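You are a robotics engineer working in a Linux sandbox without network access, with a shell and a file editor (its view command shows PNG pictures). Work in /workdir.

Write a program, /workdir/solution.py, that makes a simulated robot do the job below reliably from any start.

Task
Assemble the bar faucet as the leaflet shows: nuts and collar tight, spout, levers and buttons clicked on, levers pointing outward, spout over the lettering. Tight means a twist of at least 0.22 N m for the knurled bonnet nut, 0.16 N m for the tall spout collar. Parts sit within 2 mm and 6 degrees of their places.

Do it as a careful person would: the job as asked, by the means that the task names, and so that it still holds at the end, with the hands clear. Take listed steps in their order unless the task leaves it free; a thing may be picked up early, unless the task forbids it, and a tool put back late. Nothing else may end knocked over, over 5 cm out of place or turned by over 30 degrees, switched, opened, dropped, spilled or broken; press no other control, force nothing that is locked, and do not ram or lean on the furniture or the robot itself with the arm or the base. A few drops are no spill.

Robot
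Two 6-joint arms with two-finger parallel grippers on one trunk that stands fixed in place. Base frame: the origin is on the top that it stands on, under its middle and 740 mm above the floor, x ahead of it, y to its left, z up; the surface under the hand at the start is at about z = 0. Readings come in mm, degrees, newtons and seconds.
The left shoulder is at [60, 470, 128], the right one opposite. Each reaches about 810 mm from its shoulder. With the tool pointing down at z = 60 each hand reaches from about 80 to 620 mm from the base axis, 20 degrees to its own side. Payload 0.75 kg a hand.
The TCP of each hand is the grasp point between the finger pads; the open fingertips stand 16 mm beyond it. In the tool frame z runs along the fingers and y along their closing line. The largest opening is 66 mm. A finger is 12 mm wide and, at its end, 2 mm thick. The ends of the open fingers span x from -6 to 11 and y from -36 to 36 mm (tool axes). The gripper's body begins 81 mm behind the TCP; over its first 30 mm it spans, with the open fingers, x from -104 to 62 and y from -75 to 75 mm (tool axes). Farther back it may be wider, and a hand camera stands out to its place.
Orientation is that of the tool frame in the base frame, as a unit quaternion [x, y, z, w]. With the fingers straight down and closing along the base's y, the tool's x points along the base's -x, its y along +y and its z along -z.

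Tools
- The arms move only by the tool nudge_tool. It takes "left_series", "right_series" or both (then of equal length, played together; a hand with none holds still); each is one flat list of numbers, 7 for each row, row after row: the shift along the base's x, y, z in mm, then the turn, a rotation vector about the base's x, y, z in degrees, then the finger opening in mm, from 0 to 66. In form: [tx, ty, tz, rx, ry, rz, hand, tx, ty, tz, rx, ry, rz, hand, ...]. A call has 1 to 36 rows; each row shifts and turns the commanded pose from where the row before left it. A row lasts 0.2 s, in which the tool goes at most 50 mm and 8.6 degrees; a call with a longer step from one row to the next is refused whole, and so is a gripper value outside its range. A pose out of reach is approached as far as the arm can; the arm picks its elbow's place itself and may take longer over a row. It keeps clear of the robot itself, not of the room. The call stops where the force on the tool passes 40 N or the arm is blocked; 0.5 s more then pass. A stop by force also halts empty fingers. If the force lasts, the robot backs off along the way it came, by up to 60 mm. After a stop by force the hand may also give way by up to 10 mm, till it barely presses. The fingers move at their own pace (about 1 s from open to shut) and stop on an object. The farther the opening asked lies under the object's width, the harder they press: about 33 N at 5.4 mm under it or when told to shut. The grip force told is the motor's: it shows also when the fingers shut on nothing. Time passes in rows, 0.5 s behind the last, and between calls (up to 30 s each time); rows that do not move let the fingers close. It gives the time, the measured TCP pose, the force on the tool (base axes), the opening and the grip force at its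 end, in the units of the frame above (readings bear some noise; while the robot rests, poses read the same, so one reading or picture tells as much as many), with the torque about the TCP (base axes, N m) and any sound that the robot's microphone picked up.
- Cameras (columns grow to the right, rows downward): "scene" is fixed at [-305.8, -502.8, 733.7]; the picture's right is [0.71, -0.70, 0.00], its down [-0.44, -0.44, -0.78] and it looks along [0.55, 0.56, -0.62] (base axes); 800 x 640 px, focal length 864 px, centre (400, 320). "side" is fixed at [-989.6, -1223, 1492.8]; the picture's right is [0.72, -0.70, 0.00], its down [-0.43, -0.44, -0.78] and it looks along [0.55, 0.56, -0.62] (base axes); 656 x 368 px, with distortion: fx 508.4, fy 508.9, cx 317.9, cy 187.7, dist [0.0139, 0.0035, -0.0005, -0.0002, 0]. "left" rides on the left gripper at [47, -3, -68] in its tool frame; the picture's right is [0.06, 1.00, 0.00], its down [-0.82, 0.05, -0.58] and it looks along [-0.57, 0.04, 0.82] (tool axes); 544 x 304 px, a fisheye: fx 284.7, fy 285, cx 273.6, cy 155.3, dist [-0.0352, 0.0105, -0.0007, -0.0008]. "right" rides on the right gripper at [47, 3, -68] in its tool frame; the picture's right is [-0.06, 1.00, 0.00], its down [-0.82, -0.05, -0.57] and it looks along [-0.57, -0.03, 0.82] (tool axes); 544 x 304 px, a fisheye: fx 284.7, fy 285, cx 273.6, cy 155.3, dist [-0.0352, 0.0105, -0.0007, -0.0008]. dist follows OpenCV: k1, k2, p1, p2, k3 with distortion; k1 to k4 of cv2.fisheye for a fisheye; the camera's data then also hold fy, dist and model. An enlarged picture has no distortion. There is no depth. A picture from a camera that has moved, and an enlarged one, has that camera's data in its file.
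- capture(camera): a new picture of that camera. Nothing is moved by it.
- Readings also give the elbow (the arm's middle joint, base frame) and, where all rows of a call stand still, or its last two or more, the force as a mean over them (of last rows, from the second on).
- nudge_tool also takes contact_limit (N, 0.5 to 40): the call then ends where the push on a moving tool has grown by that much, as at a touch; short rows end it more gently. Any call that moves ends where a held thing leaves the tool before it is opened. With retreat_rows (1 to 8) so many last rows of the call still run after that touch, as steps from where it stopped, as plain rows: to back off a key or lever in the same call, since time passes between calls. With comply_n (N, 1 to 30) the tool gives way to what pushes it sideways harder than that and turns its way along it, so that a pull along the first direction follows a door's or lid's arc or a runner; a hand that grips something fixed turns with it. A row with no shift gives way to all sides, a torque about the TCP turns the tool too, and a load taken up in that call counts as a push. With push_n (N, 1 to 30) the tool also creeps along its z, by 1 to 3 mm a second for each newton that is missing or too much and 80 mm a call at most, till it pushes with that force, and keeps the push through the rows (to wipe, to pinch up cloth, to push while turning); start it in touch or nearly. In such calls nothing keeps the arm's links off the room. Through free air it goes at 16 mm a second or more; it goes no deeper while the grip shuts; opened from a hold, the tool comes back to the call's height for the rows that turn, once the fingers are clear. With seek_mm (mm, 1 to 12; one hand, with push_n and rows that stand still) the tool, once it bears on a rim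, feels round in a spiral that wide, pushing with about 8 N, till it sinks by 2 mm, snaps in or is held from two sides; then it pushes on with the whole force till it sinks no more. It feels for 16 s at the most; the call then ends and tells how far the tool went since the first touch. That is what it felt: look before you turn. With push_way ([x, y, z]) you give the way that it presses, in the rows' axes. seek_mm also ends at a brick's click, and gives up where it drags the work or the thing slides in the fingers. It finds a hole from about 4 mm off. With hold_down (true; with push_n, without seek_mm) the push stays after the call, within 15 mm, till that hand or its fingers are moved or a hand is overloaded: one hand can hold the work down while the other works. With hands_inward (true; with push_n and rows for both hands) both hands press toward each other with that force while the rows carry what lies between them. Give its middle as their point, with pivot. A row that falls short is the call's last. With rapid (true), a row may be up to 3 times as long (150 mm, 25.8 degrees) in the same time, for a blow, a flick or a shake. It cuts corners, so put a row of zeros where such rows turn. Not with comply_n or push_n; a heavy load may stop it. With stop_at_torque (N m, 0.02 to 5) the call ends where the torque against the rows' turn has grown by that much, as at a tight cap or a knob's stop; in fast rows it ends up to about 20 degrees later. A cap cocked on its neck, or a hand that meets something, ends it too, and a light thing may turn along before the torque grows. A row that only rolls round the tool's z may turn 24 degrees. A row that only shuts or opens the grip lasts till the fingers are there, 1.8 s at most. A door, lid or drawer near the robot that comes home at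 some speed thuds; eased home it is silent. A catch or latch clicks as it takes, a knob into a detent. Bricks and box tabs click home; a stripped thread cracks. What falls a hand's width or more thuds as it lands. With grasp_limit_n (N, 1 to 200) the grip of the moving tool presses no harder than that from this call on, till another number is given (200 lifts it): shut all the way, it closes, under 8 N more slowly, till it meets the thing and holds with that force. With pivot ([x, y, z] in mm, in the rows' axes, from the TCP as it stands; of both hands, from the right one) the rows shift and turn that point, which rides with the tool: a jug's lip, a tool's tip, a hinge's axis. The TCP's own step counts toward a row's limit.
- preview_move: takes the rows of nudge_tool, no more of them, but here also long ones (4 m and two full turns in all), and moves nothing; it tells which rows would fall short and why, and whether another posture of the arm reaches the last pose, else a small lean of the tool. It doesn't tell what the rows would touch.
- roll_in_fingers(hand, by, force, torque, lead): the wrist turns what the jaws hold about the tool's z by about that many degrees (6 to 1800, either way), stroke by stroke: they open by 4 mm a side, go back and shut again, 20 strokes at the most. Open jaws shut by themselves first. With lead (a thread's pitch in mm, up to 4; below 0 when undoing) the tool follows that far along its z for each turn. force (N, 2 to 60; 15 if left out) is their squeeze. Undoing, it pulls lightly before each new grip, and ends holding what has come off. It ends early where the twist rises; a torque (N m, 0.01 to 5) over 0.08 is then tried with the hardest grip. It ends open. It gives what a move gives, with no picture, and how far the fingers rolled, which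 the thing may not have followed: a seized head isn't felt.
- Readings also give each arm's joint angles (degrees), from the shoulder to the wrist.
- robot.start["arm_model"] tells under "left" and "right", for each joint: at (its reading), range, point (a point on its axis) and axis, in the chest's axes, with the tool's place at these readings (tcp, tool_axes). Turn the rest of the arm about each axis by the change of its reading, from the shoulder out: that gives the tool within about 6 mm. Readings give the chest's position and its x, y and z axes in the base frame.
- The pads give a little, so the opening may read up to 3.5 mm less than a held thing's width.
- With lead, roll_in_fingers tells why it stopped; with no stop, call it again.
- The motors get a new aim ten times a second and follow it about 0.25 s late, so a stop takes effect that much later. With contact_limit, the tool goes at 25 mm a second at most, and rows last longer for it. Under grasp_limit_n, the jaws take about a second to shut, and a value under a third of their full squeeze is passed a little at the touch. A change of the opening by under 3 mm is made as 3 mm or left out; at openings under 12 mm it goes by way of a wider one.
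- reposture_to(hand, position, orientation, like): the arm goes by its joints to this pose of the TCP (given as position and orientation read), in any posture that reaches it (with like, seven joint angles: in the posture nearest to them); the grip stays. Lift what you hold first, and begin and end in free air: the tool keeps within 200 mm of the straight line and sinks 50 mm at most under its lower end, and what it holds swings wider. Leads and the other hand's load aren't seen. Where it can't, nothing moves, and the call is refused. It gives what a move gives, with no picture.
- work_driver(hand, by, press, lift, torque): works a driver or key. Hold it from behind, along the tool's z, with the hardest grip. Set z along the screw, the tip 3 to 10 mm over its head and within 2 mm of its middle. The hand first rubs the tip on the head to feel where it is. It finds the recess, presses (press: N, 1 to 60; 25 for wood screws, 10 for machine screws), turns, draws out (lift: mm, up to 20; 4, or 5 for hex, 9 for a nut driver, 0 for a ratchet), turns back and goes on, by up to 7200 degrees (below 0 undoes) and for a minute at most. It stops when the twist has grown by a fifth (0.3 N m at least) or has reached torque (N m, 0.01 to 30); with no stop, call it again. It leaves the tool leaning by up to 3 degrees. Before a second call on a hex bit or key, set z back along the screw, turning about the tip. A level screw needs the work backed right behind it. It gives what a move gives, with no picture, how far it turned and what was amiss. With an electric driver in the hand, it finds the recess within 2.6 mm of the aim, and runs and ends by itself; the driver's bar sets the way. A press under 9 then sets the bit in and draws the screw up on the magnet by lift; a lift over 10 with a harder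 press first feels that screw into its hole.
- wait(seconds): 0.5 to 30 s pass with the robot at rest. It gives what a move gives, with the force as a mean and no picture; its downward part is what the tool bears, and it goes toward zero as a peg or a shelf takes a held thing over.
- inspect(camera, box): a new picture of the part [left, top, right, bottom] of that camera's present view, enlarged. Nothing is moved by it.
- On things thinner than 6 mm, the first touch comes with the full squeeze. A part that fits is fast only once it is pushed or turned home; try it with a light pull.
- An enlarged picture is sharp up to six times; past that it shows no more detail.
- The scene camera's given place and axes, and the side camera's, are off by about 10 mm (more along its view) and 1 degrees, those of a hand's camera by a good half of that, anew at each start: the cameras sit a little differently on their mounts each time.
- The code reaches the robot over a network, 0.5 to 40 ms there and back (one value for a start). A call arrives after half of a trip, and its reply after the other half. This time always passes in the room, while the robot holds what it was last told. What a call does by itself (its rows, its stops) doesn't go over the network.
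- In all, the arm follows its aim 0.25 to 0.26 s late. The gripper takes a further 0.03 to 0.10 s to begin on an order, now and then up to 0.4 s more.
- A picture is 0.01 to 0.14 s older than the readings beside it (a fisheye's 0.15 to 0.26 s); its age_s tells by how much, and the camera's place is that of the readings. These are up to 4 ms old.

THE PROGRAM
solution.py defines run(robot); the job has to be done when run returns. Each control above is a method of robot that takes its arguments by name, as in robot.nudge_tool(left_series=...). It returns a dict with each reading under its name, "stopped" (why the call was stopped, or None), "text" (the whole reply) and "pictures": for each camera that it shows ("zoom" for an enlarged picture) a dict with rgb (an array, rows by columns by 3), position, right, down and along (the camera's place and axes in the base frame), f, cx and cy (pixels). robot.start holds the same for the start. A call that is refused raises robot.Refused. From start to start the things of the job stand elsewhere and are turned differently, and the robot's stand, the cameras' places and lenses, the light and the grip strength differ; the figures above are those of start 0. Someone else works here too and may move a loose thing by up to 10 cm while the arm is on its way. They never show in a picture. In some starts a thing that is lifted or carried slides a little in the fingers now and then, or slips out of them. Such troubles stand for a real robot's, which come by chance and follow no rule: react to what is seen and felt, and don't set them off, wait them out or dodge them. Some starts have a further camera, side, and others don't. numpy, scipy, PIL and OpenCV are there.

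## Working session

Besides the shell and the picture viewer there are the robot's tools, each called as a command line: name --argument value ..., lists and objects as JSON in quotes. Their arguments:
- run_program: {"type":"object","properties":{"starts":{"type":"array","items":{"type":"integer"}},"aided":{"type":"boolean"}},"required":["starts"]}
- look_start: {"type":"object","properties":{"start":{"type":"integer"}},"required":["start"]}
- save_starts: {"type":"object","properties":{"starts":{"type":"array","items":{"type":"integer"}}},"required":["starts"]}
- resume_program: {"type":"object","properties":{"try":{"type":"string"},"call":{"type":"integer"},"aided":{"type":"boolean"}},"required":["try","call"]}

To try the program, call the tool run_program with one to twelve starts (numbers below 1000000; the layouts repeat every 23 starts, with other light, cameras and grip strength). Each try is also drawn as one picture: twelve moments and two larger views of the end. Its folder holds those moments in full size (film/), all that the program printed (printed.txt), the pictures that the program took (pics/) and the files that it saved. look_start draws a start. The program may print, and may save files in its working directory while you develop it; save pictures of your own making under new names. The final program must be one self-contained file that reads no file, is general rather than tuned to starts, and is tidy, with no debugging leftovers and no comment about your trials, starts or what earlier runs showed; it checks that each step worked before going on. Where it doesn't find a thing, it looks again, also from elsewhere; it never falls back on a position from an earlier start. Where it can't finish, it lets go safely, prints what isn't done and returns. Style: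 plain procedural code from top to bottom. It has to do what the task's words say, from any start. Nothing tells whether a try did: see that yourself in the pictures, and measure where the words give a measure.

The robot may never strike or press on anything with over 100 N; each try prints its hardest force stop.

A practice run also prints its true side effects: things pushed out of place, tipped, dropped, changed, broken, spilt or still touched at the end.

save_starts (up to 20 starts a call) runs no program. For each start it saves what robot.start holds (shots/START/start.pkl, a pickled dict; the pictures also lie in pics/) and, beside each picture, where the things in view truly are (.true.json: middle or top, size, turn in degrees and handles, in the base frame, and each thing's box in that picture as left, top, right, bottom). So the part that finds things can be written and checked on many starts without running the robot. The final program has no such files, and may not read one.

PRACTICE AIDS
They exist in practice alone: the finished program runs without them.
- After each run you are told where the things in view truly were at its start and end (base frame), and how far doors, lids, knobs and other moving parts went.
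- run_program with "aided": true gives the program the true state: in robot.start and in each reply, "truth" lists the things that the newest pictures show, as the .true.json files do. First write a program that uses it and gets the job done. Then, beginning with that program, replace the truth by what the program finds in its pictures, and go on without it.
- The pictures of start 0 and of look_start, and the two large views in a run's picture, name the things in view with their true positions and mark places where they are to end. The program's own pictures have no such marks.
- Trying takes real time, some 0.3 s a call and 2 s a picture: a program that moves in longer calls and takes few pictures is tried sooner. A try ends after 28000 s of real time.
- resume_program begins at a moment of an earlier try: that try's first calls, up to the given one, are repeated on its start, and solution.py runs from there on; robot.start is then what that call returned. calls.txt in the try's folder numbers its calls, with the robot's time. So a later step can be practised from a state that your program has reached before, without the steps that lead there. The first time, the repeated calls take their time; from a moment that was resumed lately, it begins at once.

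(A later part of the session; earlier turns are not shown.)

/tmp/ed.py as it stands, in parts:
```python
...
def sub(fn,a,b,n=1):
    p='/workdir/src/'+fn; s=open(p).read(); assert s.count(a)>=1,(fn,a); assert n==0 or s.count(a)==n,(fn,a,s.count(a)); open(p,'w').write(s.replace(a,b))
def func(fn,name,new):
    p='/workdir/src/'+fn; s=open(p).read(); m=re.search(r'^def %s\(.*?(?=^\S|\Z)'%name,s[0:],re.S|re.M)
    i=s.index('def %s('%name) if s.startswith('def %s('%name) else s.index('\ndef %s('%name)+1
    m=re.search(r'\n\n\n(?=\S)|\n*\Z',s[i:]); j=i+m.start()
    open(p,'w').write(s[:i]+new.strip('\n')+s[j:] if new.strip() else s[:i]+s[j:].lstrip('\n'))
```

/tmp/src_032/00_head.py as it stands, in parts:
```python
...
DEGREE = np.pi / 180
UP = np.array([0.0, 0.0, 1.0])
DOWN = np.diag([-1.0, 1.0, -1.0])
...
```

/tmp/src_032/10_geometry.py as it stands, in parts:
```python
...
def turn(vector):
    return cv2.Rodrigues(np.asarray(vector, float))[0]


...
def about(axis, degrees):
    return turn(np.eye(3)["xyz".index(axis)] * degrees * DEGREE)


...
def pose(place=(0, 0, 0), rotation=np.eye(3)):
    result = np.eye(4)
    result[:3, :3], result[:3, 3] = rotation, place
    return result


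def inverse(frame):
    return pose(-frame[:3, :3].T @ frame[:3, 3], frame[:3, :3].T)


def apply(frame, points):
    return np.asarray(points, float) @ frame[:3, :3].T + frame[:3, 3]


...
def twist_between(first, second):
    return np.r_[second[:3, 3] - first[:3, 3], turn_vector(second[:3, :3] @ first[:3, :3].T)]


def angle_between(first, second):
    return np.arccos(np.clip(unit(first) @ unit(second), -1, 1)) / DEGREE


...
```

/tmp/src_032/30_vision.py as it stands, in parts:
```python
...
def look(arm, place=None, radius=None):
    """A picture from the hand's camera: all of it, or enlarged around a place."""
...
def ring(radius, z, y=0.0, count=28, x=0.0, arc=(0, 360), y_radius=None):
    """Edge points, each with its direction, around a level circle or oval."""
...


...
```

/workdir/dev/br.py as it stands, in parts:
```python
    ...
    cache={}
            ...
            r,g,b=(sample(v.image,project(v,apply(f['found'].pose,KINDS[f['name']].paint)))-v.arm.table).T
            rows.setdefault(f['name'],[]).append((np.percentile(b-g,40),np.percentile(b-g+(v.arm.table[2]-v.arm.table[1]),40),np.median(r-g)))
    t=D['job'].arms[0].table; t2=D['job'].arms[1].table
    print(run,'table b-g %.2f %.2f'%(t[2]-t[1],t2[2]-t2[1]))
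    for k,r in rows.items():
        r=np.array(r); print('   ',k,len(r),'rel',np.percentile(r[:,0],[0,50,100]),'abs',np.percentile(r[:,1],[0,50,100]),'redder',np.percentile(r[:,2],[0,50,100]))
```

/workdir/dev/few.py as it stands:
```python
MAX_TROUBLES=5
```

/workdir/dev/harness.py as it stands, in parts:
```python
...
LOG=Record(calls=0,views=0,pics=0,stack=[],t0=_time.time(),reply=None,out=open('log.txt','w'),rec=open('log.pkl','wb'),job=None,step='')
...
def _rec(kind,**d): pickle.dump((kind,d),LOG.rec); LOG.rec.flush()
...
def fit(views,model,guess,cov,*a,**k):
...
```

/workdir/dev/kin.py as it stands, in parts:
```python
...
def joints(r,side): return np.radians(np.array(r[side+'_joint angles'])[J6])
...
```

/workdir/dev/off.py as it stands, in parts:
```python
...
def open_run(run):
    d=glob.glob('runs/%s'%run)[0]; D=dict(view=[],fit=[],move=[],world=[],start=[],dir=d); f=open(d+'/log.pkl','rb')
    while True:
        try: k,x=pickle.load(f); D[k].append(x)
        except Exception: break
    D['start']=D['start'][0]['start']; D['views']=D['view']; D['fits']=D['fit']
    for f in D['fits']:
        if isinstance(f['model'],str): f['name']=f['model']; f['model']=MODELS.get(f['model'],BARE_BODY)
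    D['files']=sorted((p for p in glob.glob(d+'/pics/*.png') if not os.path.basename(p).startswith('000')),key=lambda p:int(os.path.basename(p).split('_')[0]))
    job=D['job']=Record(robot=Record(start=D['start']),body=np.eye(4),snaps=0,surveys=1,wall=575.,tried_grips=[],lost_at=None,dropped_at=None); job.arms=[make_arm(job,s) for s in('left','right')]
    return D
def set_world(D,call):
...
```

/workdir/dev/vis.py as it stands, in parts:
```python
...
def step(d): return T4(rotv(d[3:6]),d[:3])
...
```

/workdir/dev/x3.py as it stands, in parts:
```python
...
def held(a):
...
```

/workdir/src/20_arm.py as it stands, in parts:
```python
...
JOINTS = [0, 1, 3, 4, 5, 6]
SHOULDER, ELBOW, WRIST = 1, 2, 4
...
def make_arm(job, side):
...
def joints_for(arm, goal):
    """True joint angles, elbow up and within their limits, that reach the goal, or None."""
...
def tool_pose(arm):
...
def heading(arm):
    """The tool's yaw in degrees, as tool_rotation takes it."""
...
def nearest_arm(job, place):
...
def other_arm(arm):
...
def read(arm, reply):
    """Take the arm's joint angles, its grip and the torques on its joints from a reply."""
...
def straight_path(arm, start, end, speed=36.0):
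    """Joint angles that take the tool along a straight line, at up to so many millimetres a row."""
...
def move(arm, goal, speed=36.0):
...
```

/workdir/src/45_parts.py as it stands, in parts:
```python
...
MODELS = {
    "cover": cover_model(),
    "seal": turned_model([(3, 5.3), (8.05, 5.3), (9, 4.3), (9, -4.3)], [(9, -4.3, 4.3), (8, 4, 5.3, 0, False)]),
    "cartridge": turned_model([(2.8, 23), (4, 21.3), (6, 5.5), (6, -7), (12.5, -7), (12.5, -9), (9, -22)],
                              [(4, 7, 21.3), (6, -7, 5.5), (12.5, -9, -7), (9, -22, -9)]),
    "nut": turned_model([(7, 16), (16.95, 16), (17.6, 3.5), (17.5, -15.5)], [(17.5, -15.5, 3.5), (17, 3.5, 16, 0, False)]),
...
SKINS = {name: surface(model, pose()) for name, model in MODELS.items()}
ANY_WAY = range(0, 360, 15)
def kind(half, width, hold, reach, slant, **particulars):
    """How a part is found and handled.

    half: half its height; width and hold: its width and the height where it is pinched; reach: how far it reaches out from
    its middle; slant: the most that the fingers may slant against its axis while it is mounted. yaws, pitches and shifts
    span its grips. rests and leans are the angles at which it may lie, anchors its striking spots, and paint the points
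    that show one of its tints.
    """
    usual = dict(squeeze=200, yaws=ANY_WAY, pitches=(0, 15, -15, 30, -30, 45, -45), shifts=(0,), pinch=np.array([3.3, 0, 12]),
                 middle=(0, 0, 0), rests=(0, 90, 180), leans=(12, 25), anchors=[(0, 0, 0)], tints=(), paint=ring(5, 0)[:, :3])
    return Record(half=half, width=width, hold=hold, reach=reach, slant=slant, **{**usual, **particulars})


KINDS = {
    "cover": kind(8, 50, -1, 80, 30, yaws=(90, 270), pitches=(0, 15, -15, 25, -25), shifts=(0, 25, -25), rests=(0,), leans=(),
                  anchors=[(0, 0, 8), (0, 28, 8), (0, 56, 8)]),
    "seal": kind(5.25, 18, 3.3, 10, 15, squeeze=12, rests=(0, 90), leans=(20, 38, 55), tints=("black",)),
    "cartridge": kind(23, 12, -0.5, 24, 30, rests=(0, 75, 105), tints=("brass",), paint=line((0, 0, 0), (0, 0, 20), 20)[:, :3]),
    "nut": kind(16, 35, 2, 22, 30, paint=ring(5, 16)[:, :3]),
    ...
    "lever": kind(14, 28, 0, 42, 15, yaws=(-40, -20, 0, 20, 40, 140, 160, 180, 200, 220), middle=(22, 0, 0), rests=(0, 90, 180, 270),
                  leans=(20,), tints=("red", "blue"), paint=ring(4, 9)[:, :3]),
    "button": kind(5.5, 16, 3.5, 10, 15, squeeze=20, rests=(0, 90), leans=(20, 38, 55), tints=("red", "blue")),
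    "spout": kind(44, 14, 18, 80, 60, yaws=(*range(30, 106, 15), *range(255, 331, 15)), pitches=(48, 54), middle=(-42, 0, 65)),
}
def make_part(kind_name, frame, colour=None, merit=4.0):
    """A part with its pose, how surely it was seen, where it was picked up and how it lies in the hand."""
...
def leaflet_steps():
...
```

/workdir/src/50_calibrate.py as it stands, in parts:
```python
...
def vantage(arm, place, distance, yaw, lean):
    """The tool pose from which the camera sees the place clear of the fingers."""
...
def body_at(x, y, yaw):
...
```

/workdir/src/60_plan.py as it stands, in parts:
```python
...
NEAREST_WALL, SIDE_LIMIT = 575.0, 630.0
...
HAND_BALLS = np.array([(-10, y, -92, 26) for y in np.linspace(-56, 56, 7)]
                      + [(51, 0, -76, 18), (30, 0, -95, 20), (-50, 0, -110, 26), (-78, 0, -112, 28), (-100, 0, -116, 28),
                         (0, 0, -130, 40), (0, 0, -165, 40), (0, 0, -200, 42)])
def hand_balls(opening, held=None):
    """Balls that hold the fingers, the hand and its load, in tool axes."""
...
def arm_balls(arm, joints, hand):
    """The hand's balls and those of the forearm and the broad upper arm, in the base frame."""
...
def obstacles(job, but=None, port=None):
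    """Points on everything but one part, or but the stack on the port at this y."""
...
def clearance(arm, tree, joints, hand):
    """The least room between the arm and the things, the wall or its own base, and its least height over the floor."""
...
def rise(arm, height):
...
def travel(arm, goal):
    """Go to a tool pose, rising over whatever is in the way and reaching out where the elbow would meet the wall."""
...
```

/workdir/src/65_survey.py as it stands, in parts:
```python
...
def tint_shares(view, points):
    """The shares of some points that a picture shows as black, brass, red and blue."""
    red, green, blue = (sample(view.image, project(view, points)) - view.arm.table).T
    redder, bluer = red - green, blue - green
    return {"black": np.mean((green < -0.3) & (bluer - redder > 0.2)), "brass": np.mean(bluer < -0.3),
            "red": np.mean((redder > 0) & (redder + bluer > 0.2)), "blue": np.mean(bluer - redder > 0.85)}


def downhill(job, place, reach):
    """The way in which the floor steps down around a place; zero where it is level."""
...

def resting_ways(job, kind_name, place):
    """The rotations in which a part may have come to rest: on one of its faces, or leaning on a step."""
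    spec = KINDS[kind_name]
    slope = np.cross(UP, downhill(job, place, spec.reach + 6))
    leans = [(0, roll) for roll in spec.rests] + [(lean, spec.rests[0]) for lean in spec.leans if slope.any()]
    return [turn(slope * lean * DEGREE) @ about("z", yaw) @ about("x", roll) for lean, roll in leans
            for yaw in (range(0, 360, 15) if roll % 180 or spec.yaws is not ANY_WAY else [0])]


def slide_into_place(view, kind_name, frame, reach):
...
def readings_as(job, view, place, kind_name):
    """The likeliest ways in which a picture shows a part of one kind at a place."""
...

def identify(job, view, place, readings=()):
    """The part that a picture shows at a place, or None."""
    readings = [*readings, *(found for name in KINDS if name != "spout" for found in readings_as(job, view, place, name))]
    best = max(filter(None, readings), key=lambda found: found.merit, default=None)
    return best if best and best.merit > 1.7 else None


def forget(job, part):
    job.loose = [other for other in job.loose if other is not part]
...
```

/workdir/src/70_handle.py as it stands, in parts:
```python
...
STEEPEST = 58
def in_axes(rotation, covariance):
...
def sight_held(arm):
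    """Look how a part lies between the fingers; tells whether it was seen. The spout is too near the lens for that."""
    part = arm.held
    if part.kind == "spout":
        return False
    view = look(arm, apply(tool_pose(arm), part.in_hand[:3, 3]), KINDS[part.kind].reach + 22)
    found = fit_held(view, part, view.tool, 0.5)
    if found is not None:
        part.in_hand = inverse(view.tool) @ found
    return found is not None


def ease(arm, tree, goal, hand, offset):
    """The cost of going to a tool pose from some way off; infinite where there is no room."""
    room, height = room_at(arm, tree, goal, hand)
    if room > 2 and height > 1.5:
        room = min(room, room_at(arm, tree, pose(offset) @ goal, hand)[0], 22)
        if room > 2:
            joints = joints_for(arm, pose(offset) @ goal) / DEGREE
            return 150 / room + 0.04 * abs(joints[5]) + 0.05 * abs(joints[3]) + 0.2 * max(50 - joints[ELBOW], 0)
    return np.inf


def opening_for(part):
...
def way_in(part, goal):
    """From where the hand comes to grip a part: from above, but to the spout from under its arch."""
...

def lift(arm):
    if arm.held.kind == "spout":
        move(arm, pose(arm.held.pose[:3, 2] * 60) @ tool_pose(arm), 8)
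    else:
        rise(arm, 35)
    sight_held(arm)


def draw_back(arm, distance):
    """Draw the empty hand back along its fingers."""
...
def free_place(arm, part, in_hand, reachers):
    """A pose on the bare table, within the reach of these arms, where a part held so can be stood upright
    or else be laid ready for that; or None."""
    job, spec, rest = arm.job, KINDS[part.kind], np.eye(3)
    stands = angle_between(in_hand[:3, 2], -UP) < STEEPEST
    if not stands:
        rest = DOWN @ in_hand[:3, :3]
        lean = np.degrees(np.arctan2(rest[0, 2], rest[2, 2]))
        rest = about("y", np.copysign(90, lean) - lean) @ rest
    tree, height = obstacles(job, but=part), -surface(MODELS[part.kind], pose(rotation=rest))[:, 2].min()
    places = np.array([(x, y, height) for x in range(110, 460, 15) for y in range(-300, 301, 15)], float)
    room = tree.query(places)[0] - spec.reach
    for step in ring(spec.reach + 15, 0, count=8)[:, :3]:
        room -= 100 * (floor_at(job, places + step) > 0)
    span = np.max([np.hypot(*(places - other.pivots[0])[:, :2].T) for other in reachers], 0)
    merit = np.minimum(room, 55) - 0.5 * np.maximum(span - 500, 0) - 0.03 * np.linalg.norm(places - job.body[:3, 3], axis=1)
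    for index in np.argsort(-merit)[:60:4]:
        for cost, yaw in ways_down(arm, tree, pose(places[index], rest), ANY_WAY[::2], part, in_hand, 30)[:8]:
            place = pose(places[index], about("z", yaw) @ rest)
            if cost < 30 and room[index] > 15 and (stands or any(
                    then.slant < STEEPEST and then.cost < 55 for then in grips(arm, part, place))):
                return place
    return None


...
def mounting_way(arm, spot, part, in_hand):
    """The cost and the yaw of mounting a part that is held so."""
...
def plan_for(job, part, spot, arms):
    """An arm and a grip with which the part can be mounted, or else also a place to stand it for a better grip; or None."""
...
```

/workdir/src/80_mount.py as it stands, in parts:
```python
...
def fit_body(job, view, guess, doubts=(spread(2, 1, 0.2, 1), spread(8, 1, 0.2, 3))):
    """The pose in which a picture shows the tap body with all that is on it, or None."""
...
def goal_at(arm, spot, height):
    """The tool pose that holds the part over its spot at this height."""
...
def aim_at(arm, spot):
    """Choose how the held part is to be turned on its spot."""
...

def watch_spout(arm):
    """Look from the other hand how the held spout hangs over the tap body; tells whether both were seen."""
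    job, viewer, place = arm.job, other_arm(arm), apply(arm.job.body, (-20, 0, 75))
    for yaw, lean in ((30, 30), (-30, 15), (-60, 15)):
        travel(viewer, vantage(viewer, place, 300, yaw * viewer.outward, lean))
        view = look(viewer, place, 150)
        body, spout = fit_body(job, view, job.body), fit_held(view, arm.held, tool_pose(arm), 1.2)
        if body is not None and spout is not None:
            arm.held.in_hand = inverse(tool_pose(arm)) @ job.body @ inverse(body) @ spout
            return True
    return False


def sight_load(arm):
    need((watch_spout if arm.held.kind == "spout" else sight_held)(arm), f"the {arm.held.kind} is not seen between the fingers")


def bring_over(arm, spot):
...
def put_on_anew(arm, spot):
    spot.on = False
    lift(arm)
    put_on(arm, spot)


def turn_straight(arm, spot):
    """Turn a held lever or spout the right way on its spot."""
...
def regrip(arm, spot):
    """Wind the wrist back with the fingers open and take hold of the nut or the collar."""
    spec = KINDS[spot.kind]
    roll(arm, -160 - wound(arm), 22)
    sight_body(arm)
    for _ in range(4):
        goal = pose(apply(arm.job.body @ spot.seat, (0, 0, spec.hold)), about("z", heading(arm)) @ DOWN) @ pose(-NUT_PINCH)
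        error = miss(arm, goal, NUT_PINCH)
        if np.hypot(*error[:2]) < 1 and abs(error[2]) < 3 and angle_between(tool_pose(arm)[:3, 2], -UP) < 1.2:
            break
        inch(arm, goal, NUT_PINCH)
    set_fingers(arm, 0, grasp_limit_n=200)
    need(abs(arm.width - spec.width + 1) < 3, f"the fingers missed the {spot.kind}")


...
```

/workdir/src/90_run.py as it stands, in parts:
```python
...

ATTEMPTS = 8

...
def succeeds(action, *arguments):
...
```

```bash
cd /workdir; python - <<'E'
import re
s=open('dev/br.py').read()
s=s.replace("(np.percentile(b-g,40),np.percentile(b-g+(v.arm.table[2]-v.arm.table[1]),40),np.median(r-g))","(np.percentile(b-r,40),np.mean((b-g<-.18)&(r-b>.36)),np.mean((b-g<-.2)))")
s=s.replace("'rel'","'b-r'").replace("'abs'","'share'").replace("'redder'","'simple'").replace("print(run,'table","0 and print(run,'table")
open('dev/br2.py','w').write(s)
E
python dev/br2.py 035_start3 035_start1 035_start4 035_start6 032_start2 030_start5 030_start7 030_start0 | sort -k1,1 -s; ./lg 035_start3 835 856 170 | grep -E "plan_for|sight_held|TROUBLE|take_hold"
```

```text
    cartridge 14 b-r [-0.79 -0.61 -0.51] share [0.55 1.   1.  ] simple [0.5 1.  1. ]
    cartridge 6 b-r [-0.93 -0.8  -0.75] share [0.75 1.   1.  ] simple [1. 1. 1.]
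    cartridge 9 b-r [-0.91 -0.87 -0.81] share [0.6 1.  1. ] simple [0.75 1.   1.  ]
    cartridge 6 b-r [-0.79 -0.67 -0.58] share [0.95 1.   1.  ] simple [1. 1. 1.]
    cartridge 5 b-r [-0.88 -0.85 -0.74] share [0.9 1.  1. ] simple [1. 1. 1.]
    cartridge 3 b-r [-0.85 -0.75 -0.68] share [1. 1. 1.] simple [1. 1. 1.]
    cartridge 5 b-r [-0.81 -0.72 -0.69] share [1. 1. 1.] simple [1. 1. 1.]
    cartridge 4 b-r [-0.81 -0.69 -0.58] share [1. 1. 1.] simple [0.95 1.   1.  ]
    collar 1 b-r [0.37 0.37 0.37] share [0. 0. 0.] simple [0. 0. 0.]
    collar 2 b-r [0.3  0.34 0.37] share [0. 0. 0.] simple [0. 0. 0.]
    collar 2 b-r [0.31 0.34 0.36] share [0. 0. 0.] simple [0. 0. 0.]
    collar 1 b-r [0.41 0.41 0.41] share [0. 0. 0.] simple [0. 0. 0.]
    collar 1 b-r [0.33 0.33 0.33] share [0. 0. 0.] simple [0. 0. 0.]
    nut 4 b-r [-0.11 -0.11 -0.08] share [0. 0. 0.] simple [0. 0. 0.]
    nut 9 b-r [-0.23 -0.19  0.21] share [0. 0. 0.] simple [0. 0. 0.]
    nut 5 b-r [-0.23 -0.19  0.15] share [0. 0. 0.] simple [0. 0. 0.]
    nut 4 b-r [-0.16 -0.07  0.28] share [0. 0. 0.] simple [0. 0. 0.]
    nut 4 b-r [-0.22 -0.21 -0.19] share [0. 0. 0.] simple [0. 0. 0.]
    nut 6 b-r [-0.16  0.02  0.31] share [0. 0. 0.] simple [0. 0. 0.]
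    nut 5 b-r [-0.17 -0.06  0.33] share [0. 0. 0.] simple [0. 0. 0.]
    nut 7 b-r [-0.15 -0.1   0.44] share [0. 0. 0.] simple [0. 0. 0.]
#835 v331 -> plan_for plan right cost 36 slant 15 place False
#841 v335 -> plan_for plan right cost 34 slant 15 place False
#841 v335 take_hold right (blue lever [190. -353.2 17. ] tilt 1 yaw -148 m2.8) [-4.8 4. 10.7] tilt 165 yaw -40
#850 v337 -> take_hold w 26.9 tq [0.2 -1.2 -1.6 -0.1 0.1 -0.1]
#852 v338 -> sight_held True [2.2 -0.2 13.4] z [3.4 -0. -9.4]
```

```bash
cd /workdir; cat > dev/ws3.py <<'E'
exec(open('dev/off.py').read())
D=open_run('030_start7'); job=set_world(D,870)
spout=[p for p in job.loose if p.kind=='spout'][0]; job.loose=[spout]
spot=job.steps[-1]; job.wall=575
res={}
for b in ((248,12,3),(335,12,-3),(250,-48,-5),(335,-48,0)):
    job.body=body_at(b[0],b[1],b[2]*DEGREE)
    p=plan_for(job,spout,spot,job.arms)
    arm=p.arm; spout.in_hand=inverse(p.grip); arm.held=spout
    aim_at(arm,spot)
    T=goal_at(arm,spot,spot.entry+22); j=joints_for(arm,T); B=arm_balls(arm,j,hand_balls(14,spout))
    v=other_arm(arm); place=apply(job.body,(-15,0,75)); tree=obstacles(job,but=spout); hb=hand_balls(66)
    def dist(jv):
        V=arm_balls(v,jv,hb); return (np.linalg.norm(V[:,None,:3]-B[None,:,:3],axis=2)-V[:,None,3]-B[None,:,3]).min()
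    gA=vantage(v,place,300,30,30); jA=joints_for(v,gA); eA=apply(gA,v.mount[:3,3])-place
    for key in product((-120,-105,-90,-75),(15,20,25,30),(230,260,300)):
        yaw,lean,d=key
        g=vantage(v,place,d,yaw*v.outward,lean); jv=joints_for(v,g)
        if jv is None: res.setdefault(key,[]).append((-99,-99,0,0,0)); continue
        path=straight_path(v,jA,jv); eye=apply(g,v.mount[:3,3])-place
        res.setdefault(key,[]).append((min(clearance(v,tree,jv,hb)),dist(jv),angle_between(eye,eA),min(dist(q) for q in path),min(min(clearance(v,tree,q,hb)) for q in path)))
    arm.held=None
for k,r in res.items():
    r=np.array(r)
    if r[:,0].min()>10 and r[:,1].min()>30: print(k,'room %.0f arm %.0f sep %.0f path arm %.0f room %.0f'%tuple(r.min(0)))
E
python dev/ws3.py
```

```text
(-120, 15, 230) room 50 arm 34 sep 33 path arm 26 room 22
(-120, 15, 260) room 50 arm 54 sep 33 path arm 37 room 22
(-120, 15, 300) room 50 arm 85 sep 33 path arm 50 room 22
(-120, 20, 230) room 50 arm 40 sep 34 path arm 30 room 22
(-120, 20, 260) room 50 arm 61 sep 34 path arm 41 room 22
(-120, 20, 300) room 44 arm 91 sep 34 path arm 52 room 22
(-120, 25, 230) room 41 arm 48 sep 35 path arm 33 room 22
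(-120, 25, 260) room 27 arm 69 sep 35 path arm 44 room 21
(-120, 25, 300) room 13 arm 99 sep 35 path arm 53 room 12
(-120, 30, 230) room 18 arm 57 sep 37 path arm 37 room 15
(-105, 15, 230) room 50 arm 42 sep 30 path arm 25 room 22
(-105, 15, 260) room 50 arm 61 sep 30 path arm 37 room 22
(-105, 15, 300) room 50 arm 91 sep 30 path arm 51 room 22
(-105, 20, 230) room 50 arm 50 sep 31 path arm 29 room 22
(-105, 20, 260) room 48 arm 70 sep 31 path arm 41 room 22
(-105, 20, 300) room 34 arm 99 sep 31 path arm 53 room 22
(-105, 25, 230) room 36 arm 59 sep 33 path arm 33 room 22
(-105, 25, 260) room 20 arm 79 sep 33 path arm 45 room 18
(-105, 30, 230) room 13 arm 68 sep 36 path arm 36 room 12
(-90, 15, 230) room 50 arm 42 sep 26 path arm 24 room 22
(-90, 15, 260) room 50 arm 62 sep 26 path arm 37 room 22
(-90, 15, 300) room 50 arm 88 sep 26 path arm 52 room 22
(-90, 20, 230) room 50 arm 53 sep 28 path arm 28 room 22
(-90, 20, 260) room 43 arm 72 sep 28 path arm 42 room 22
(-90, 20, 300) room 27 arm 99 sep 28 path arm 53 room 21
(-90, 25, 230) room 32 arm 61 sep 30 path arm 32 room 22
(-90, 25, 260) room 16 arm 81 sep 30 path arm 45 room 15
(-75, 15, 230) room 50 arm 32 sep 22 path arm 21 room 22
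(-75, 15, 260) room 50 arm 52 sep 22 path arm 37 room 22
(-75, 15, 300) room 50 arm 81 sep 22 path arm 53 room 22
(-75, 20, 230) room 50 arm 42 sep 24 path arm 27 room 22
(-75, 20, 260) room 41 arm 62 sep 24 path arm 41 room 22
(-75, 20, 300) room 23 arm 91 sep 24 path arm 53 room 21
(-75, 25, 230) room 31 arm 51 sep 27 path arm 31 room 22
(-75, 25, 260) room 13 arm 72 sep 27 path arm 45 room 13
```

```bash
cd /workdir; for f in runs/0{28,29,30,31,32,35}_*/log.txt; do grep -H -E "slipped" $f | cut -c6-170; done; grep -h "stroke True" runs/03*/log.txt | awk '{printf "%s ", $7}'; echo; grep -h "!!" runs/035*/log.txt | cut -d'!' -f3 | cut -c1-90 | sed 's/[0-9.-]\+/N/g' | sort | uniq -c | sort -rn | head -20
```

```text
030_start5/log.txt:#719 v270  TROUBLE the lever slipped out of the fingers @ carry_out/put_on/bring_over/travel/follow/send
032_start3/log.txt:#586 v260  TROUBLE the nut slipped out of the fingers @ carry_out/fetch/pick/rise/follow/send
035_start1/log.txt:#559 v230  TROUBLE the nut slipped out of the fingers @ carry_out/fetch/lift/rise/follow/send
035_start3/log.txt:#773 v303  TROUBLE the lever slipped out of the fingers @ carry_out/put_on/bring_over/travel/follow/send
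1112 1104 1096 1059 1105 1093 1073 1088 1080 1073 1102 1116 1095 1084 1071 1100 1094 1097 1055 1112 1102 1106 1087 1077 1059 
     19  heard: snap
      6  stopped in row N (right hand): the torque grew by the amount asked
      6  stopped in row N (left hand): the torque grew by the amount asked
      2  stopped in row N (right hand): the held thing left the tool
      2  stopped in row N (left hand): the force on the tool passed its limit at N N (the reading
      1  stopped in row N (right hand): the force on the tool passed its limit at N N (the readin
      1  left hand out of reach, approached as far as the arm can: row N (row N: the arm would mee
      1  heard: popgrep: runs/028_*/log.txt: No such file or directory
```

```bash
cd /workdir; ./lg 035_start3 762 800 170 | grep -v -E " fit |free_hand" | head -22; echo; ./lg 030_start5 712 745 150 | grep -E "TROUBLE|identify|!!|check_part"; echo; grep -B3 -A2 -E "passed its limit|heard: pop" runs/035*/log.txt | cut -c6-220 | head -50
```

```text
#770 v302 -> take_hold w 26.9 tq [-0.3 -1.6 -1.3 0. -0. -0. ]
#772 v303 -> sight_held True [2.7 0.1 11.4] z [-2.6 0.1 -9.7]
#773 v303 !! stopped in row 4 (right hand): the held thing left the tool
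#773 v303 recover <lever 1>
#774 v303 regain_body right
#777 v305 carry_out <lever 1>
#780 v307 -> identify at [250. -244.] (red lever [246. -256.2 26.2] tilt 0 yaw 102 m3.5) cpu 1.1
#784 v311 -> plan_for plan right cost 30 slant 15 place False
#784 v311 examine right (red lever [246. -256.2 26.2] tilt 0 yaw 102 m3.5)
#786 v312 -> identify at [246. -256.2] (red lever [246.1 -256.2 25.9] tilt 0 yaw 102 m4.0) cpu 1.1
#795 v320 -> examine (red lever [246.8 -256.3 24.1] tilt 1 yaw 102 m4.0) cpu 6.5
#795 v320 -> plan_for plan right cost 30 slant 15 place False
#795 v320 take_hold right (red lever [246.8 -256.3 24.1] tilt 1 yaw 102 m4.0) [0.1 0. 12.4] tilt 165 yaw 180

#719 v270 !! stopped in row 14 (right hand): the held thing left the tool
#731 v278 -> identify at [244. -184.] (red lever [263.3 -195.5 30.5] tilt 30 yaw -41 m3.3) cpu 2.2
#733 v279 -> identify at [263.3 -195.5] (red lever [263. -195.9 29.9] tilt 31 yaw 76 m4.2) cpu 2.1

035_start3/log.txt-#1094 v419      fit spout 0.42 n128 moved [ 0.3  3.6  1.2  0.9 -0.8  0.6]
035_start3/log.txt-#1097 v419    -> take_hold w 12.9 tq [-0.7 -2.8  2.   0.2 -0.5  0.1] cpu 0.7
035_start3/log.txt-#1097 v419   turn_straight right <spout 0>
035_start3/log.txt:#1098 v419    !! heard: pop
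035_start3/log.txt-#1099 v419    leave_on right <spout 0>
035_start3/log.txt-#1100 v419     -> press_home True tip [-1.4  2.1 41.2] cpu 0.0

035_start6/log.txt-#190 v124     bring_over left <cover 0>
035_start6/log.txt-#192 v125       fit cover 0.79 n128 moved [-0.   0.1  0.   0.   0.   0.1]
035_start6/log.txt-#192 v125      -> sight_held True [ 3.5  0.1 11.5] z [  0.  -0. -10.] cpu 0.1
035_start6/log.txt:#193 v125      !! stopped in row 3 (left hand): the force on the tool passed its limit at 40 N (the readings are from after the stop)
035_start6/log.txt-#194 v126       fit cover 0.80 n128 moved [ 0. -0.  0.  0. -0.  0.]
035_start6/log.txt-#194 v126      -> sight_held True [ 3.4  0.1 11.5] z [  0.  -0. -10.] cpu 0.1
035_start6/log.txt-#195 v127       fit BARE 0.52 n92 moved [-0.1 -0.6  0.8  0.  -0.   0. ]
035_start6/log.txt-#195 v127      -> sight_through_cover [303.6 -40.3  72.9] tilt 0 yaw 3 cpu 0.1
035_start6/log.txt-#197 v127    -> bring_over [-0.3  0.2  6.5] tilt 1 yaw 0 cpu 0.3
035_start6/log.txt:#198 v127     !! stopped in row 3 (left hand): the force on the tool passed its limit at 40 N (the readings are from after the stop)
035_start6/log.txt-#201 v127    -> sink True [ -0.7   0.3 -28.3] tilt 1 yaw -0 w 49.2 tq [ 1.1  0.4 -2.3 -0.3  0.5  0.1] cpu 0.0
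035_start6/log.txt-#201 v127    leave_on left <cover 0>

035_start6/log.txt-#1421 v474    -> sight_held False [-12.3   4.9  21.7] z [ 7.6 -0.1 -6.4] cpu 0.0
035_start6/log.txt-#1421 v474    set_down right [ 373.2 -351.2   53.9] tilt 4 yaw -1
035_start6/log.txt-#1422 v474     -> sight_held False [-12.3   4.9  21.7] z [ 7.6 -0.1 -6.4] cpu 0.0
035_start6/log.txt:#1426 v474     !! stopped in row 5 (right hand): the force on the tool passed its limit at 40 N (the readings are from after the stop)
```

```bash
cd /workdir; cat > dev/fm.py <<'E'
exec(open('dev/off.py').read())
D=open_run(sys.argv[1]); s=sys.argv[4]
for m in D['move']:
    if int(sys.argv[2])<=m['call']<=int(sys.argv[3]):
        r=m['reply']; print(m['call'],m['tag'][-22:],np.array(r[s+'_position']),'F',np.array(r[s+'_ft_force']).round(0),'J',np.array(r[s+'_joint angles'])[JOINTS].round(0),r['stopped'] and r['stopped'][:30])
E
python dev/fm.py 035_start6 188 202 left; python - <<'E'
exec(open('dev/off.py').read())
for run in ('035_start1','035_start3','035_start4','035_start6','032_start2','030_start5'):
    D=open_run(run); R=[]
    for m in D['move']:
        r=m['reply']
        for s in('left','right'):
            if s+'_series' in m['args'] and not any(k in m['tag'] for k in('press','stroke','screw')): R.append((r[s+'_joint angles'][3],np.linalg.norm(r[s+'_ft_force'])))
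    R=np.array(R); print(run,[ '%d: n%d max %.0f'%(lo,((R[:,0]>=lo)&(R[:,0]<hi)).sum(),R[(R[:,0]>=lo)&(R[:,0]<hi),1].max(initial=0)) for lo,hi in((0,30),(30,35),(35,40),(40,50),(50,70),(70,180))])
E
```

```text
189 cove0:carry_out/put_on [237.  -48.7 134.4] F [-10.  32. -10.] J [ 71.  43.  41.   2.  95. -17.] None
191 :bring_over/bring_over [303.9 -45.6 113.2] F [-16.  33.  -8.] J [ 64.  53.  27.   1. 100. -23.] None
193 :bring_over/bring_over [301.8 -46.5 105.5] F [-15.  31.  -8.] J [ 64.  52.  30.   1.  98. -24.] stopped in row 3 (left hand): 
196 :bring_over/bring_over [302.8 -47.5 102.6] F [  5. -10.   7.] J [ 64.  53.  30.   1.  98. -24.] None
197 :bring_over/bring_over [302.2 -46.9  90.9] F [  7. -19.   5.] J [ 64.  53.  32.   1.  96. -23.] None
198 cove0:put_on/sink [301.6 -46.9  79.8] F [-14.  28.  -8.] J [ 64.  52.  36.   1.  93. -23.] stopped in row 3 (left hand): 
199 cove0:put_on/sink [301.4 -46.7  67. ] F [ 13. -29.   4.] J [ 64.  52.  38.   1.  91. -23.] None
200 cove0:put_on/sink [301.5 -46.8  62.3] F [  5. -14.   2.] J [ 64.  52.  39.   1.  90. -23.] None
201 cove0:put_on/sink [301.8 -46.6  56.1] F [ 13. -33.   8.] J [ 64.  52.  40.   1.  89. -24.] None
202 cove0:put_on/leave_on [301.8 -46.7  56.3] F [-5. 11. -3.] J [ 64.  52.  40.   1.  89. -24.] None
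035_start1 ['0: n2 max 32', '30: n5 max 32', '35: n2 max 23', '40: n22 max 32', '50: n171 max 27', '70: n704 max 38']
035_start3 ['0: n2 max 34', '30: n2 max 29', '35: n5 max 34', '40: n12 max 35', '50: n150 max 33', '70: n372 max 24']
035_start4 ['0: n5 max 30', '30: n3 max 32', '35: n2 max 32', '40: n26 max 35', '50: n128 max 27', '70: n371 max 25']
035_start6 ['0: n4 max 37', '30: n5 max 36', '35: n10 max 34', '40: n33 max 37', '50: n59 max 34', '70: n695 max 33']
032_start2 ['0: n1 max 33', '30: n4 max 35', '35: n5 max 37', '40: n23 max 35', '50: n76 max 31', '70: n334 max 22']
030_start5 ['0: n2 max 31', '30: n0 max 0', '35: n5 max 37', '40: n32 max 38', '50: n69 max 28', '70: n319 max 23']
```

```bash
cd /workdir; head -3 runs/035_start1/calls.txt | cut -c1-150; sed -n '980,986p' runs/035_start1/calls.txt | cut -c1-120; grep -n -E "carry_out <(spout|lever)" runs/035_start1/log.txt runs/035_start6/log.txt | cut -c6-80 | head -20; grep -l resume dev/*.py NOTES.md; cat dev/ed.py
```

```text
1 2.4 s nudge_tool
2 5.5 s nudge_tool
3 5.5 s inspect
980 1437.0 s nudge_tool
981 1439.6 s nudge_tool
982 1439.7 s inspect
983 1439.8 s inspect
984 1443.8 s nudge_tool
985 1443.9 s inspect
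986 1444.0 s capture
dev/x4.py
dev/x6.py
dev/x8.py
dev/xlib.py
NOTES.md
import re
def sub(fn,a,b,n=1):
    p='/workdir/src/'+fn; s=open(p).read(); assert s.count(a)>=1,(fn,a); assert n==0 or s.count(a)==n,(fn,a,s.count(a)); open(p,'w').write(s.replace(a,b))
def func(fn,name,new):
    p='/workdir/src/'+fn; s=open(p).read(); m=re.search(r'^def %s\(.*?(?=^\S|\Z)'%name,s[0:],re.S|re.M)
    i=s.index('def %s('%name) if s.startswith('def %s('%name) else s.index('\ndef %s('%name)+1
    m=re.search(r'\n\n\n(?=\S)|\n*\Z',s[i:]); j=i+m.start()
    open(p,'w').write(s[:i]+new.strip('\n')+s[j:] if new.strip() else s[:i]+s[j:].lstrip('\n'))
```

```bash
cd /workdir; rm -rf /tmp/src_035; cp -r src /tmp/src_035; cat > /tmp/e5.py <<'E'
import sys; sys.path.insert(0,'/workdir/dev')
from ed import *
sub('65_survey.py','''"brass": np.mean(bluer < -0.3),
''','''"brass": np.mean((bluer < -0.18) & (redder - bluer > 0.36)),
''')
# resting ways
func('65_survey.py','resting_ways','''
def resting_ways(job, kind_name, place):
    """The rotations in which a part may have come to rest: on one of its faces, or leaning on a step."""
    spec = KINDS[kind_name]
    slope = np.cross(UP, downhill(job, place, spec.reach + 6))
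    leans = [(0, roll) for roll in spec.rests] + [(lean, spec.rests[0]) for lean in spec.leans if slope.any()]
    return [turn(slope * lean * DEGREE) @ about("z", yaw) @ about("y", spec.droop * bool(roll % 180)) @ about("x", roll)
            for lean, roll in leans for yaw in (range(0, 360, spec.fineness) if roll % 180 or spec.yaws is not ANY_WAY else [0])]
''')
func('65_survey.py','identify','''
def identify(job, view, place, readings=()):
    """The part that a picture shows at a place, or None. The spout is looked for only when it is missing."""
    names = [name for name in KINDS if name != "spout" or not any(part.kind == name for part in job.loose)]
    readings = [*readings, *(found for name in names for found in readings_as(job, view, place, name))]
    best = max(filter(None, readings), key=lambda found: found.merit, default=None)
    return best if best and best.merit > 1.7 else None
''')
sub('45_parts.py','''span its grips. rests and leans are the angles at which it may lie, anchors its striking spots, and paint the points
    that show one of its tints.''','''span its grips. rests, leans and droop are the angles at which it may lie, fineness the step in which its yaw is
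    searched, anchors its striking spots, and paint the points that show one of its tints.''')
sub('45_parts.py','''middle=(0, 0, 0), rests=(0, 90, 180), leans=(12, 25), anchors=[(0, 0, 0)], tints=(), paint=ring(5, 0)[:, :3])''',
'''middle=(0, 0, 0), rests=(0, 90, 180), leans=(12, 25), droop=0, fineness=15, anchors=[(0, 0, 0)],
                 tints=(), paint=ring(5, 0)[:, :3])''')
sub('45_parts.py','''leans=(20,), tints=("red", "blue")''','''leans=(20,), droop=9, tints=("red", "blue")''')
sub('45_parts.py','''pitches=(48, 54), middle=(-42, 0, 65)),''','''pitches=(48, 54), middle=(-42, 0, 65),
                  rests=(90, 270), leans=(), fineness=6, anchors=[(0, 0, 0), (0, 0, -40), (-85, 0, 73)]),''')
# held parts
func('70_handle.py','fit_held','''
def fit_held(views, part, tool, slack):
    """Find a held part in pictures: nearly as it lay in the fingers, or else slid and swung between them. Gives its pose."""
    guess, best, clearest = tool @ part.in_hand, None, 0
    for slide, swing, tries in ((2.5, 6, 6), (6, 20, 16)):
        doubt = in_axes(tool[:3, :3], np.diag(np.r_[slide, slack, slide, np.radians([1, swing, 2])] ** 2))
        doubt[3:, 3:] += np.outer(guess[:3, 2], guess[:3, 2]) * (swing * DEGREE) ** 2 * (part.kind == "spout")
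        found = fit(views, MODELS[part.kind], guess, doubt, tries)
        if found and (found.score - 0.25) * found.count ** 0.5 > clearest:
            best, clearest = found.pose, (found.score - 0.19) * found.count ** 0.5
            if found.score > 0.45:
                break
    return best
''')
sub('70_handle.py','fit_held(view, part, view.tool, 0.5)','fit_held([view], part, view.tool, 0.5)')
sub('70_handle.py','''            return 150 / room + 0.04 * abs(joints[5]) + 0.05 * abs(joints[3]) + 0.2 * max(50 - joints[ELBOW], 0)''',
'''            stretch = np.interp(joints[ELBOW], (26, 38, 50), (120, 3, 0))
            return 150 / room + 0.04 * abs(joints[5]) + 0.05 * abs(joints[3]) + stretch''')
func('70_handle.py','grips','''
def grip_ways(kind_name, up):
    """The yaws and pitches of the grips on a part that has this side up, and the height at which it is pinched."""
    spec, level = KINDS[kind_name], np.degrees(np.arctan2(up[1], up[0])) + np.array([0, 180])
    if spec.yaws is ANY_WAY and up[2] < np.cos(10 * DEGREE):
        return level, sorted({*spec.pitches, *range(-180, 180, 15)}), spec.hold
    if kind_name == "lever" and up[2] < -0.7:
        return (-40, 40, 140, 220), (135, -135), 9
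    if kind_name == "lever" and up[2] < 0.7:
        return level, (40, -40, 50, -50), 9
    return spec.yaws, spec.pitches, spec.hold


def grips(arm, part, frame):
    """The grips that the arm has room for on a part that lies so, best first: tool poses in the part's axes."""
    spec, up = KINDS[part.kind], frame[2, :3]
    tree, hand = obstacles(arm.job, but=part), hand_balls(opening_for(part))
    yaws, pitches, hold = grip_ways(part.kind, up)
    choices, own = [], cKDTree(SKINS[part.kind])
    for yaw, pitch, shift in product(yaws, pitches, spec.shifts):
        pinched = (0, shift, hold * np.clip(2 * np.cos(pitch * DEGREE), -1, 1))
        grip = pose(pinched, about("z", yaw) @ about("y", pitch) @ DOWN) @ pose(-spec.pinch)
        steepness = angle_between(-grip[:3, 2], up)
        if steepness < STEEPEST and (own.query(apply(grip, HAND_BALLS[:, :3]))[0] > HAND_BALLS[:, 3] + 8).all():
            cost = ease(arm, tree, frame @ grip, hand, way_in(part, frame @ grip)) + 0.5 * abs(pitch) + 0.3 * abs(shift) + 0.2 * steepness
            cost += 30 * sum(abs(twist_between(tried, frame @ grip) * np.repeat([1, 40], 3)).max() < 15 for tried in arm.job.tried_grips)
            choices.append(Record(cost=cost + 40 * (abs(pitch) > STEEPEST), pose=grip, slant=abs(pitch)))
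    return sorted((choice for choice in choices if choice.cost < np.inf), key=lambda choice: choice.cost)
''')
func('70_handle.py','lift','''
def lift(arm):
    """Lift a part that was just gripped; a standing spout is drawn out along its stem."""
    if arm.held.kind == "spout" and arm.held.pose[2, 2] > 0.9:
        move(arm, pose(arm.held.pose[:3, 2] * 60) @ tool_pose(arm), 8)
    else:
        rise(arm, 35)
    sight_held(arm)
''')
sub('70_handle.py','''    places = np.array([(x, y, height)''','''    if height > spec.reach:
        return None
    places = np.array([(x, y, height)''')
func('70_handle.py','plan_for','''
def handover_place(arm, part, in_hand, spot):
    """Where to stand a part so that the arm nearest to its spot can grip it anew; or None."""
    return free_place(arm, part, in_hand, [arm, nearest_arm(arm.job, apply(arm.job.body, (0, spot.y, 0)))])


def plan_for(job, part, spot, arms):
    """An arm and a grip with which the part can be mounted, or else also a place to stand it for a better grip; or None."""
    options = sorted(((grip, arm) for arm in arms for grip in grips(arm, part, part.pose)), key=lambda option: option[0].cost)
    direct = [Record(cost=grip.cost + mounting_way(arm, spot, part, inverse(grip.pose))[0], arm=arm, grip=grip.pose, place=None)
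              for grip, arm in [option for option in options if option[0].slant <= KINDS[part.kind].slant][:14]]
    direct = min((plan for plan in direct if plan.cost < np.inf), key=lambda plan: plan.cost, default=None)
    if part.kind == "spout" or direct and direct.cost < 90:
        return direct
    for grip, arm in options[:6]:
        place = handover_place(arm, part, inverse(grip.pose), spot)
        if place is not None:
            return Record(arm=arm, grip=grip.pose, place=place)
    return direct
''')
sub('70_handle.py','''        lift(arm)
        if plan.place is None:
''','''        lift(arm)
        if plan.place is None and part.kind != "spout" and mounting_way(arm, spot, part, part.in_hand)[0] > 110:
            plan.place = handover_place(arm, part, part.in_hand, spot)
        if plan.place is None:
''')
sub('70_handle.py','''    for _ in range(4):
        parts = find''','''    for _ in range(5):
        parts = find''')
func('80_mount.py','watch_spout','''
def watch_spout(arm):
    """Look from the other hand, from two sides, how the held spout hangs over the tap body; tells whether it was seen."""
    job, viewer, views = arm.job, other_arm(arm), []
    place = apply(job.body, (-15, 0, 75))
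    for yaw, lean in sorted(((30, 30), (-120, 20)), key=lambda way: abs(way[0] * viewer.outward - heading(viewer))):
        travel(viewer, vantage(viewer, place, 300, yaw * viewer.outward, lean))
        views.append(look(viewer, place, 150))
        body = fit_body(job, views[-1], job.body)
        if body is None:
            return False
        views[-1].pose = job.body @ inverse(body) @ views[-1].pose
    found = fit_held(views, arm.held, tool_pose(arm), 1.5)
    if found is not None:
        arm.held.in_hand = inverse(tool_pose(arm)) @ found
    return found is not None
''')
sub('90_run.py','ATTEMPTS = 8','ATTEMPTS = 12')
func('90_run.py','run','''
def assemble(job):
    """Take the leaflet's steps in their order, as far as they succeed."""
    for spot in job.steps:
        for _ in range(ATTEMPTS):
            spot.done = spot.done or succeeds(carry_out, job, spot)
            if not spot.done:
                any(succeeds(recover, job, spot) for _ in range(3))
        if not spot.done:
            return


def run(robot):
    job = Record(robot=robot, steps=leaflet_steps(), body=body_at(290, 0, 0), wall=NEAREST_WALL, loose=[], slabs=[], fixtures=[],
                 tried_grips=[], lost_at=None, dropped_at=None, snaps=0, surveys=0)
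    job.arms = [make_arm(job, side) for side in ("left", "right")]
    if any(succeeds(set_up, job) for _ in range(2)):
        assemble(job)
    any(succeeds(finish, job) for _ in range(3))
    undone = [spot.name for spot in job.steps if not spot.done]
    print("Not done: " + ", ".join(undone) + "." if undone else "The faucet is assembled.")
''')
E
python /tmp/e5.py; cat > dev/rs.py <<'E'
# rs.py RUN call [python to run on job before going on] -> dev/_rs.py, an experiment that resumes a run's state
exec(open('dev/off.py').read())
import base64,zlib
D=open_run(sys.argv[1]); call=int(sys.argv[2]); w=[w for w in D['world'] if w['call']<=call][-1]; print(w['call'],w['tag'])
start={k:v for k,v in D['start'].items() if k not in('pictures','truth')}
start['pictures']={s:{**D['start']['pictures'][s],'rgb':np.zeros_like(D['start']['pictures'][s]['rgb'])} for s in('left','right')}
blob=base64.b64encode(zlib.compress(pickle.dumps((start,w)))).decode()
open('dev/_rs.py','w').write('''
def experiment(robot):
    import base64,zlib
    start,w=pickle.loads(zlib.decompress(base64.b64decode(%r)))
    now=robot.start; robot.start=start
    job=LOG.job=Record(robot=robot,snaps=0,surveys=1,tried_grips=[],lost_at=None,dropped_at=None,**{k:w[k] for k in('body','slabs','fixtures','leaflet','steps','loose','wall')})
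    _rec('start',start=start)
    job.arms=[make_arm(job,s) for s in('left','right')]
    for a,s in zip(job.arms,w['arms']): vars(a).update(s)
    for s in job.steps: s.snaps=0
    globals()['call'](job,'wait',seconds=0.5)
%s
    assemble(job)
    any(succeeds(finish, job) for _ in range(3))
    print([s.name for s in job.steps if not s.done])
'''%(blob,'\n'.join('    '+l for l in (sys.argv[3] if len(sys.argv)>3 else '').split('\n'))))
E
sed -i "s/D\['start'\]=D\['start'\]\[0\]\['start'\]/D['start']=D['start'][-1]['start']/" dev/off.py
grep -E "carry_out <spout" runs/035_start1/log.txt | head -2; python dev/pl.py 035_start4 035_start6 | cut -c1-100
```

```text
035_start4 wall 630.0
  cover     [485. 301.  14.] tilt 6 left c17 sl0  vp d224 lean 0 0.3s
  seal      [213.   6.   4.] tilt 0 left c18 sl0  vp d154 lean 0 2.4s
  seal      [171. 434.   6.] tilt 0 left c81 sl15  vp d244 lean 0 1.3s
  seal      [273. 384.   9.] tilt 51 left c41 sl15  vp d154 lean 0 0.5s
  cartridge [396. 160.  34.] tilt 0 left c15 sl0  vp d168 lean 0 2.6s
  cartridge [321. 312.  33.] tilt 1 left c-1 sl0 place [155.  15.] vp d168 lean 0 2.8s
  nut       [215. -64.  15.] tilt 0 left c16 sl0  vp d166 lean 0 2.4s
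  nut       [ 331. -369.   16.] tilt 1 right c23 sl0  vp d166 lean 10 2.6s
  collar    [ 235. -380.   18.] tilt 90 right c-1 sl75 place [170.  15.] vp d170 lean 0 0.5s
  lever     [ 312. -202.   24.] tilt 0 right c31 sl15  vp d186 lean 0 0.6s
  lever     [452.  56.  14.] tilt 0 left c32 sl15  vp d186 lean 0 0.6s
  button    [ 432. -161.   14.] tilt 0 right c-1 sl0 place [200.   0.] vp d154 lean 0 2.7s
  button    [ 432. -221.   14.] tilt 0 right c14 sl0  vp d154 lean 0 2.8s
  spout     [ 375. -306.  114.] tilt 3 right c63 sl48  vp d224 lean 0 0.3s
035_start6 wall 585.2313399875101
  cover     [415. 241.  18.] tilt 8 left c27 sl15  vp d224 lean 0 0.5s
  seal      [196. 172.  14.] tilt 0 left c15 sl0  vp d154 lean 0 2.7s
  seal      [410. -91.   5.] tilt 0 right c19 sl0  vp d154 lean 0 2.6s
  seal      [131. 222.   4.] tilt 0 left c-1 sl0 place [170. -15.] vp d154 lean 0 2.8s
  cartridge [274. 259.  33.] tilt 0 left c14 sl0  vp d168 lean 0 2.7s
  cartridge [138. 167.  26.] tilt 0 left c-1 sl0 place [155. -15.] vp d168 lean 0 2.7s
  nut       [ 130. -294.   15.] tilt 1 right c23 sl0  vp d166 lean 15 2.8s
  nut       [ 332. -424.   15.] tilt 1 right c20 sl0  vp d206 lean 0 2.7s
  collar    [ 179. -151.   18.] tilt 90 right c65 sl45  vp d170 lean 0 0.4s
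  lever     [ 265. -252.   25.] tilt 0 right c17 sl0  vp d186 lean 0 0.6s
  lever     [ 458. -386.   14.] tilt 7 right c31 sl15  vp d186 lean 0 0.5s
  button    [ 384. -210.   14.] tilt 0 right c17 sl0  vp d154 lean 0 2.9s
  button    [ 384. -271.   14.] tilt 0 right c14 sl0  vp d154 lean 0 2.5s
  spout     [ 329. -357.  115.] tilt 2 right c62 sl48  vp d224 lean 0 0.3s
```

```bash
cd /workdir; cat > dev/mc.py <<'E'
exec(open('dev/off.py').read())
D=open_run('035_start1'); job=set_world(D,980); job.loose=[]; job.wall=580
for b in ((335,0,2),(340,-48,0),(335,12,-3),(248,10,0),(248,-48,0)):
    job.body=body_at(b[0],b[1],b[2]*DEGREE); job.steps=leaflet_steps(); out=[]
    for spot in job.steps[:-1]:
        arm=nearest_arm(job,apply(job.body,(0,spot.y,0))); spec=KINDS[spot.kind]
        part=make_part(spot.kind,pose((170,0,spec.half)))
        cs=[mounting_way(arm,spot,part,inverse(pose((0,0,spec.hold),about('z',yaw)@DOWN)@pose(-spec.pinch)))[0] for yaw in (spec.yaws if len(spec.yaws)<12 else [0])]
        out.append('%s %.0f'%(spot.kind[:3],min(cs))); spot.on=True; spot.seat=pose((0,spot.y,spot.height),about('z',spot.yaws[0]))
    print(b,' '.join(out))
E
python dev/mc.py; grep -E "carry_out <spout" runs/035_start1/log.txt | head -2;  grep -E "carry_out +<spout" runs/035_start[16]/log.txt | head -12
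```

```text
(335, 0, 2) cov 9 sea 7 sea 8 sea 7 car 7 car 7 nut 7 nut 7 col 9 lev 7 lev 7 but 7 but 7
(340, -48, 0) cov 8 sea 8 sea 7 sea 7 car 9 car 7 nut 22 nut 7 col 7 lev 16 lev 7 but 32 but 7
(335, 12, -3) cov 9 sea 7 sea 8 sea 7 car 7 car 7 nut 7 nut 7 col 9 lev 8 lev 7 but 7 but 7
(248, 10, 0) cov 8 sea 7 sea 7 sea 7 car 7 car 7 nut 7 nut 7 col 7 lev 7 lev 7 but 7 but 7
(248, -48, 0) cov 8 sea 7 sea 7 sea 7 car 7 car 7 nut 7 nut 7 col 7 lev 7 lev 7 but 7 but 7
runs/035_start1/log.txt:#983 v361  carry_out  <spout 0>
runs/035_start1/log.txt:#1059 v382  carry_out  <spout 0>
runs/035_start1/log.txt:#1126 v396  carry_out  <spout 0>
runs/035_start1/log.txt:#1190 v410  carry_out  <spout 0>
runs/035_start1/log.txt:#1250 v424  carry_out  <spout 0>
runs/035_start1/log.txt:#1318 v438  carry_out  <spout 0>
runs/035_start1/log.txt:#1387 v452  carry_out  <spout 0>
runs/035_start1/log.txt:#1449 v466  carry_out  <spout 0>
runs/035_start6/log.txt:#921 v354  carry_out  <spout 0>
runs/035_start6/log.txt:#1006 v376  carry_out  <spout 0>
runs/035_start6/log.txt:#1067 v390  carry_out  <spout 0>
runs/035_start6/log.txt:#1125 v404  carry_out  <spout 0>
```

```bash
cd /workdir; python dev/rs.py 035_start1 983; ./mk "dev/few.py dev/_rs.py"
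```

```text
983 spou0:carry_out/fetch>plan_for
```

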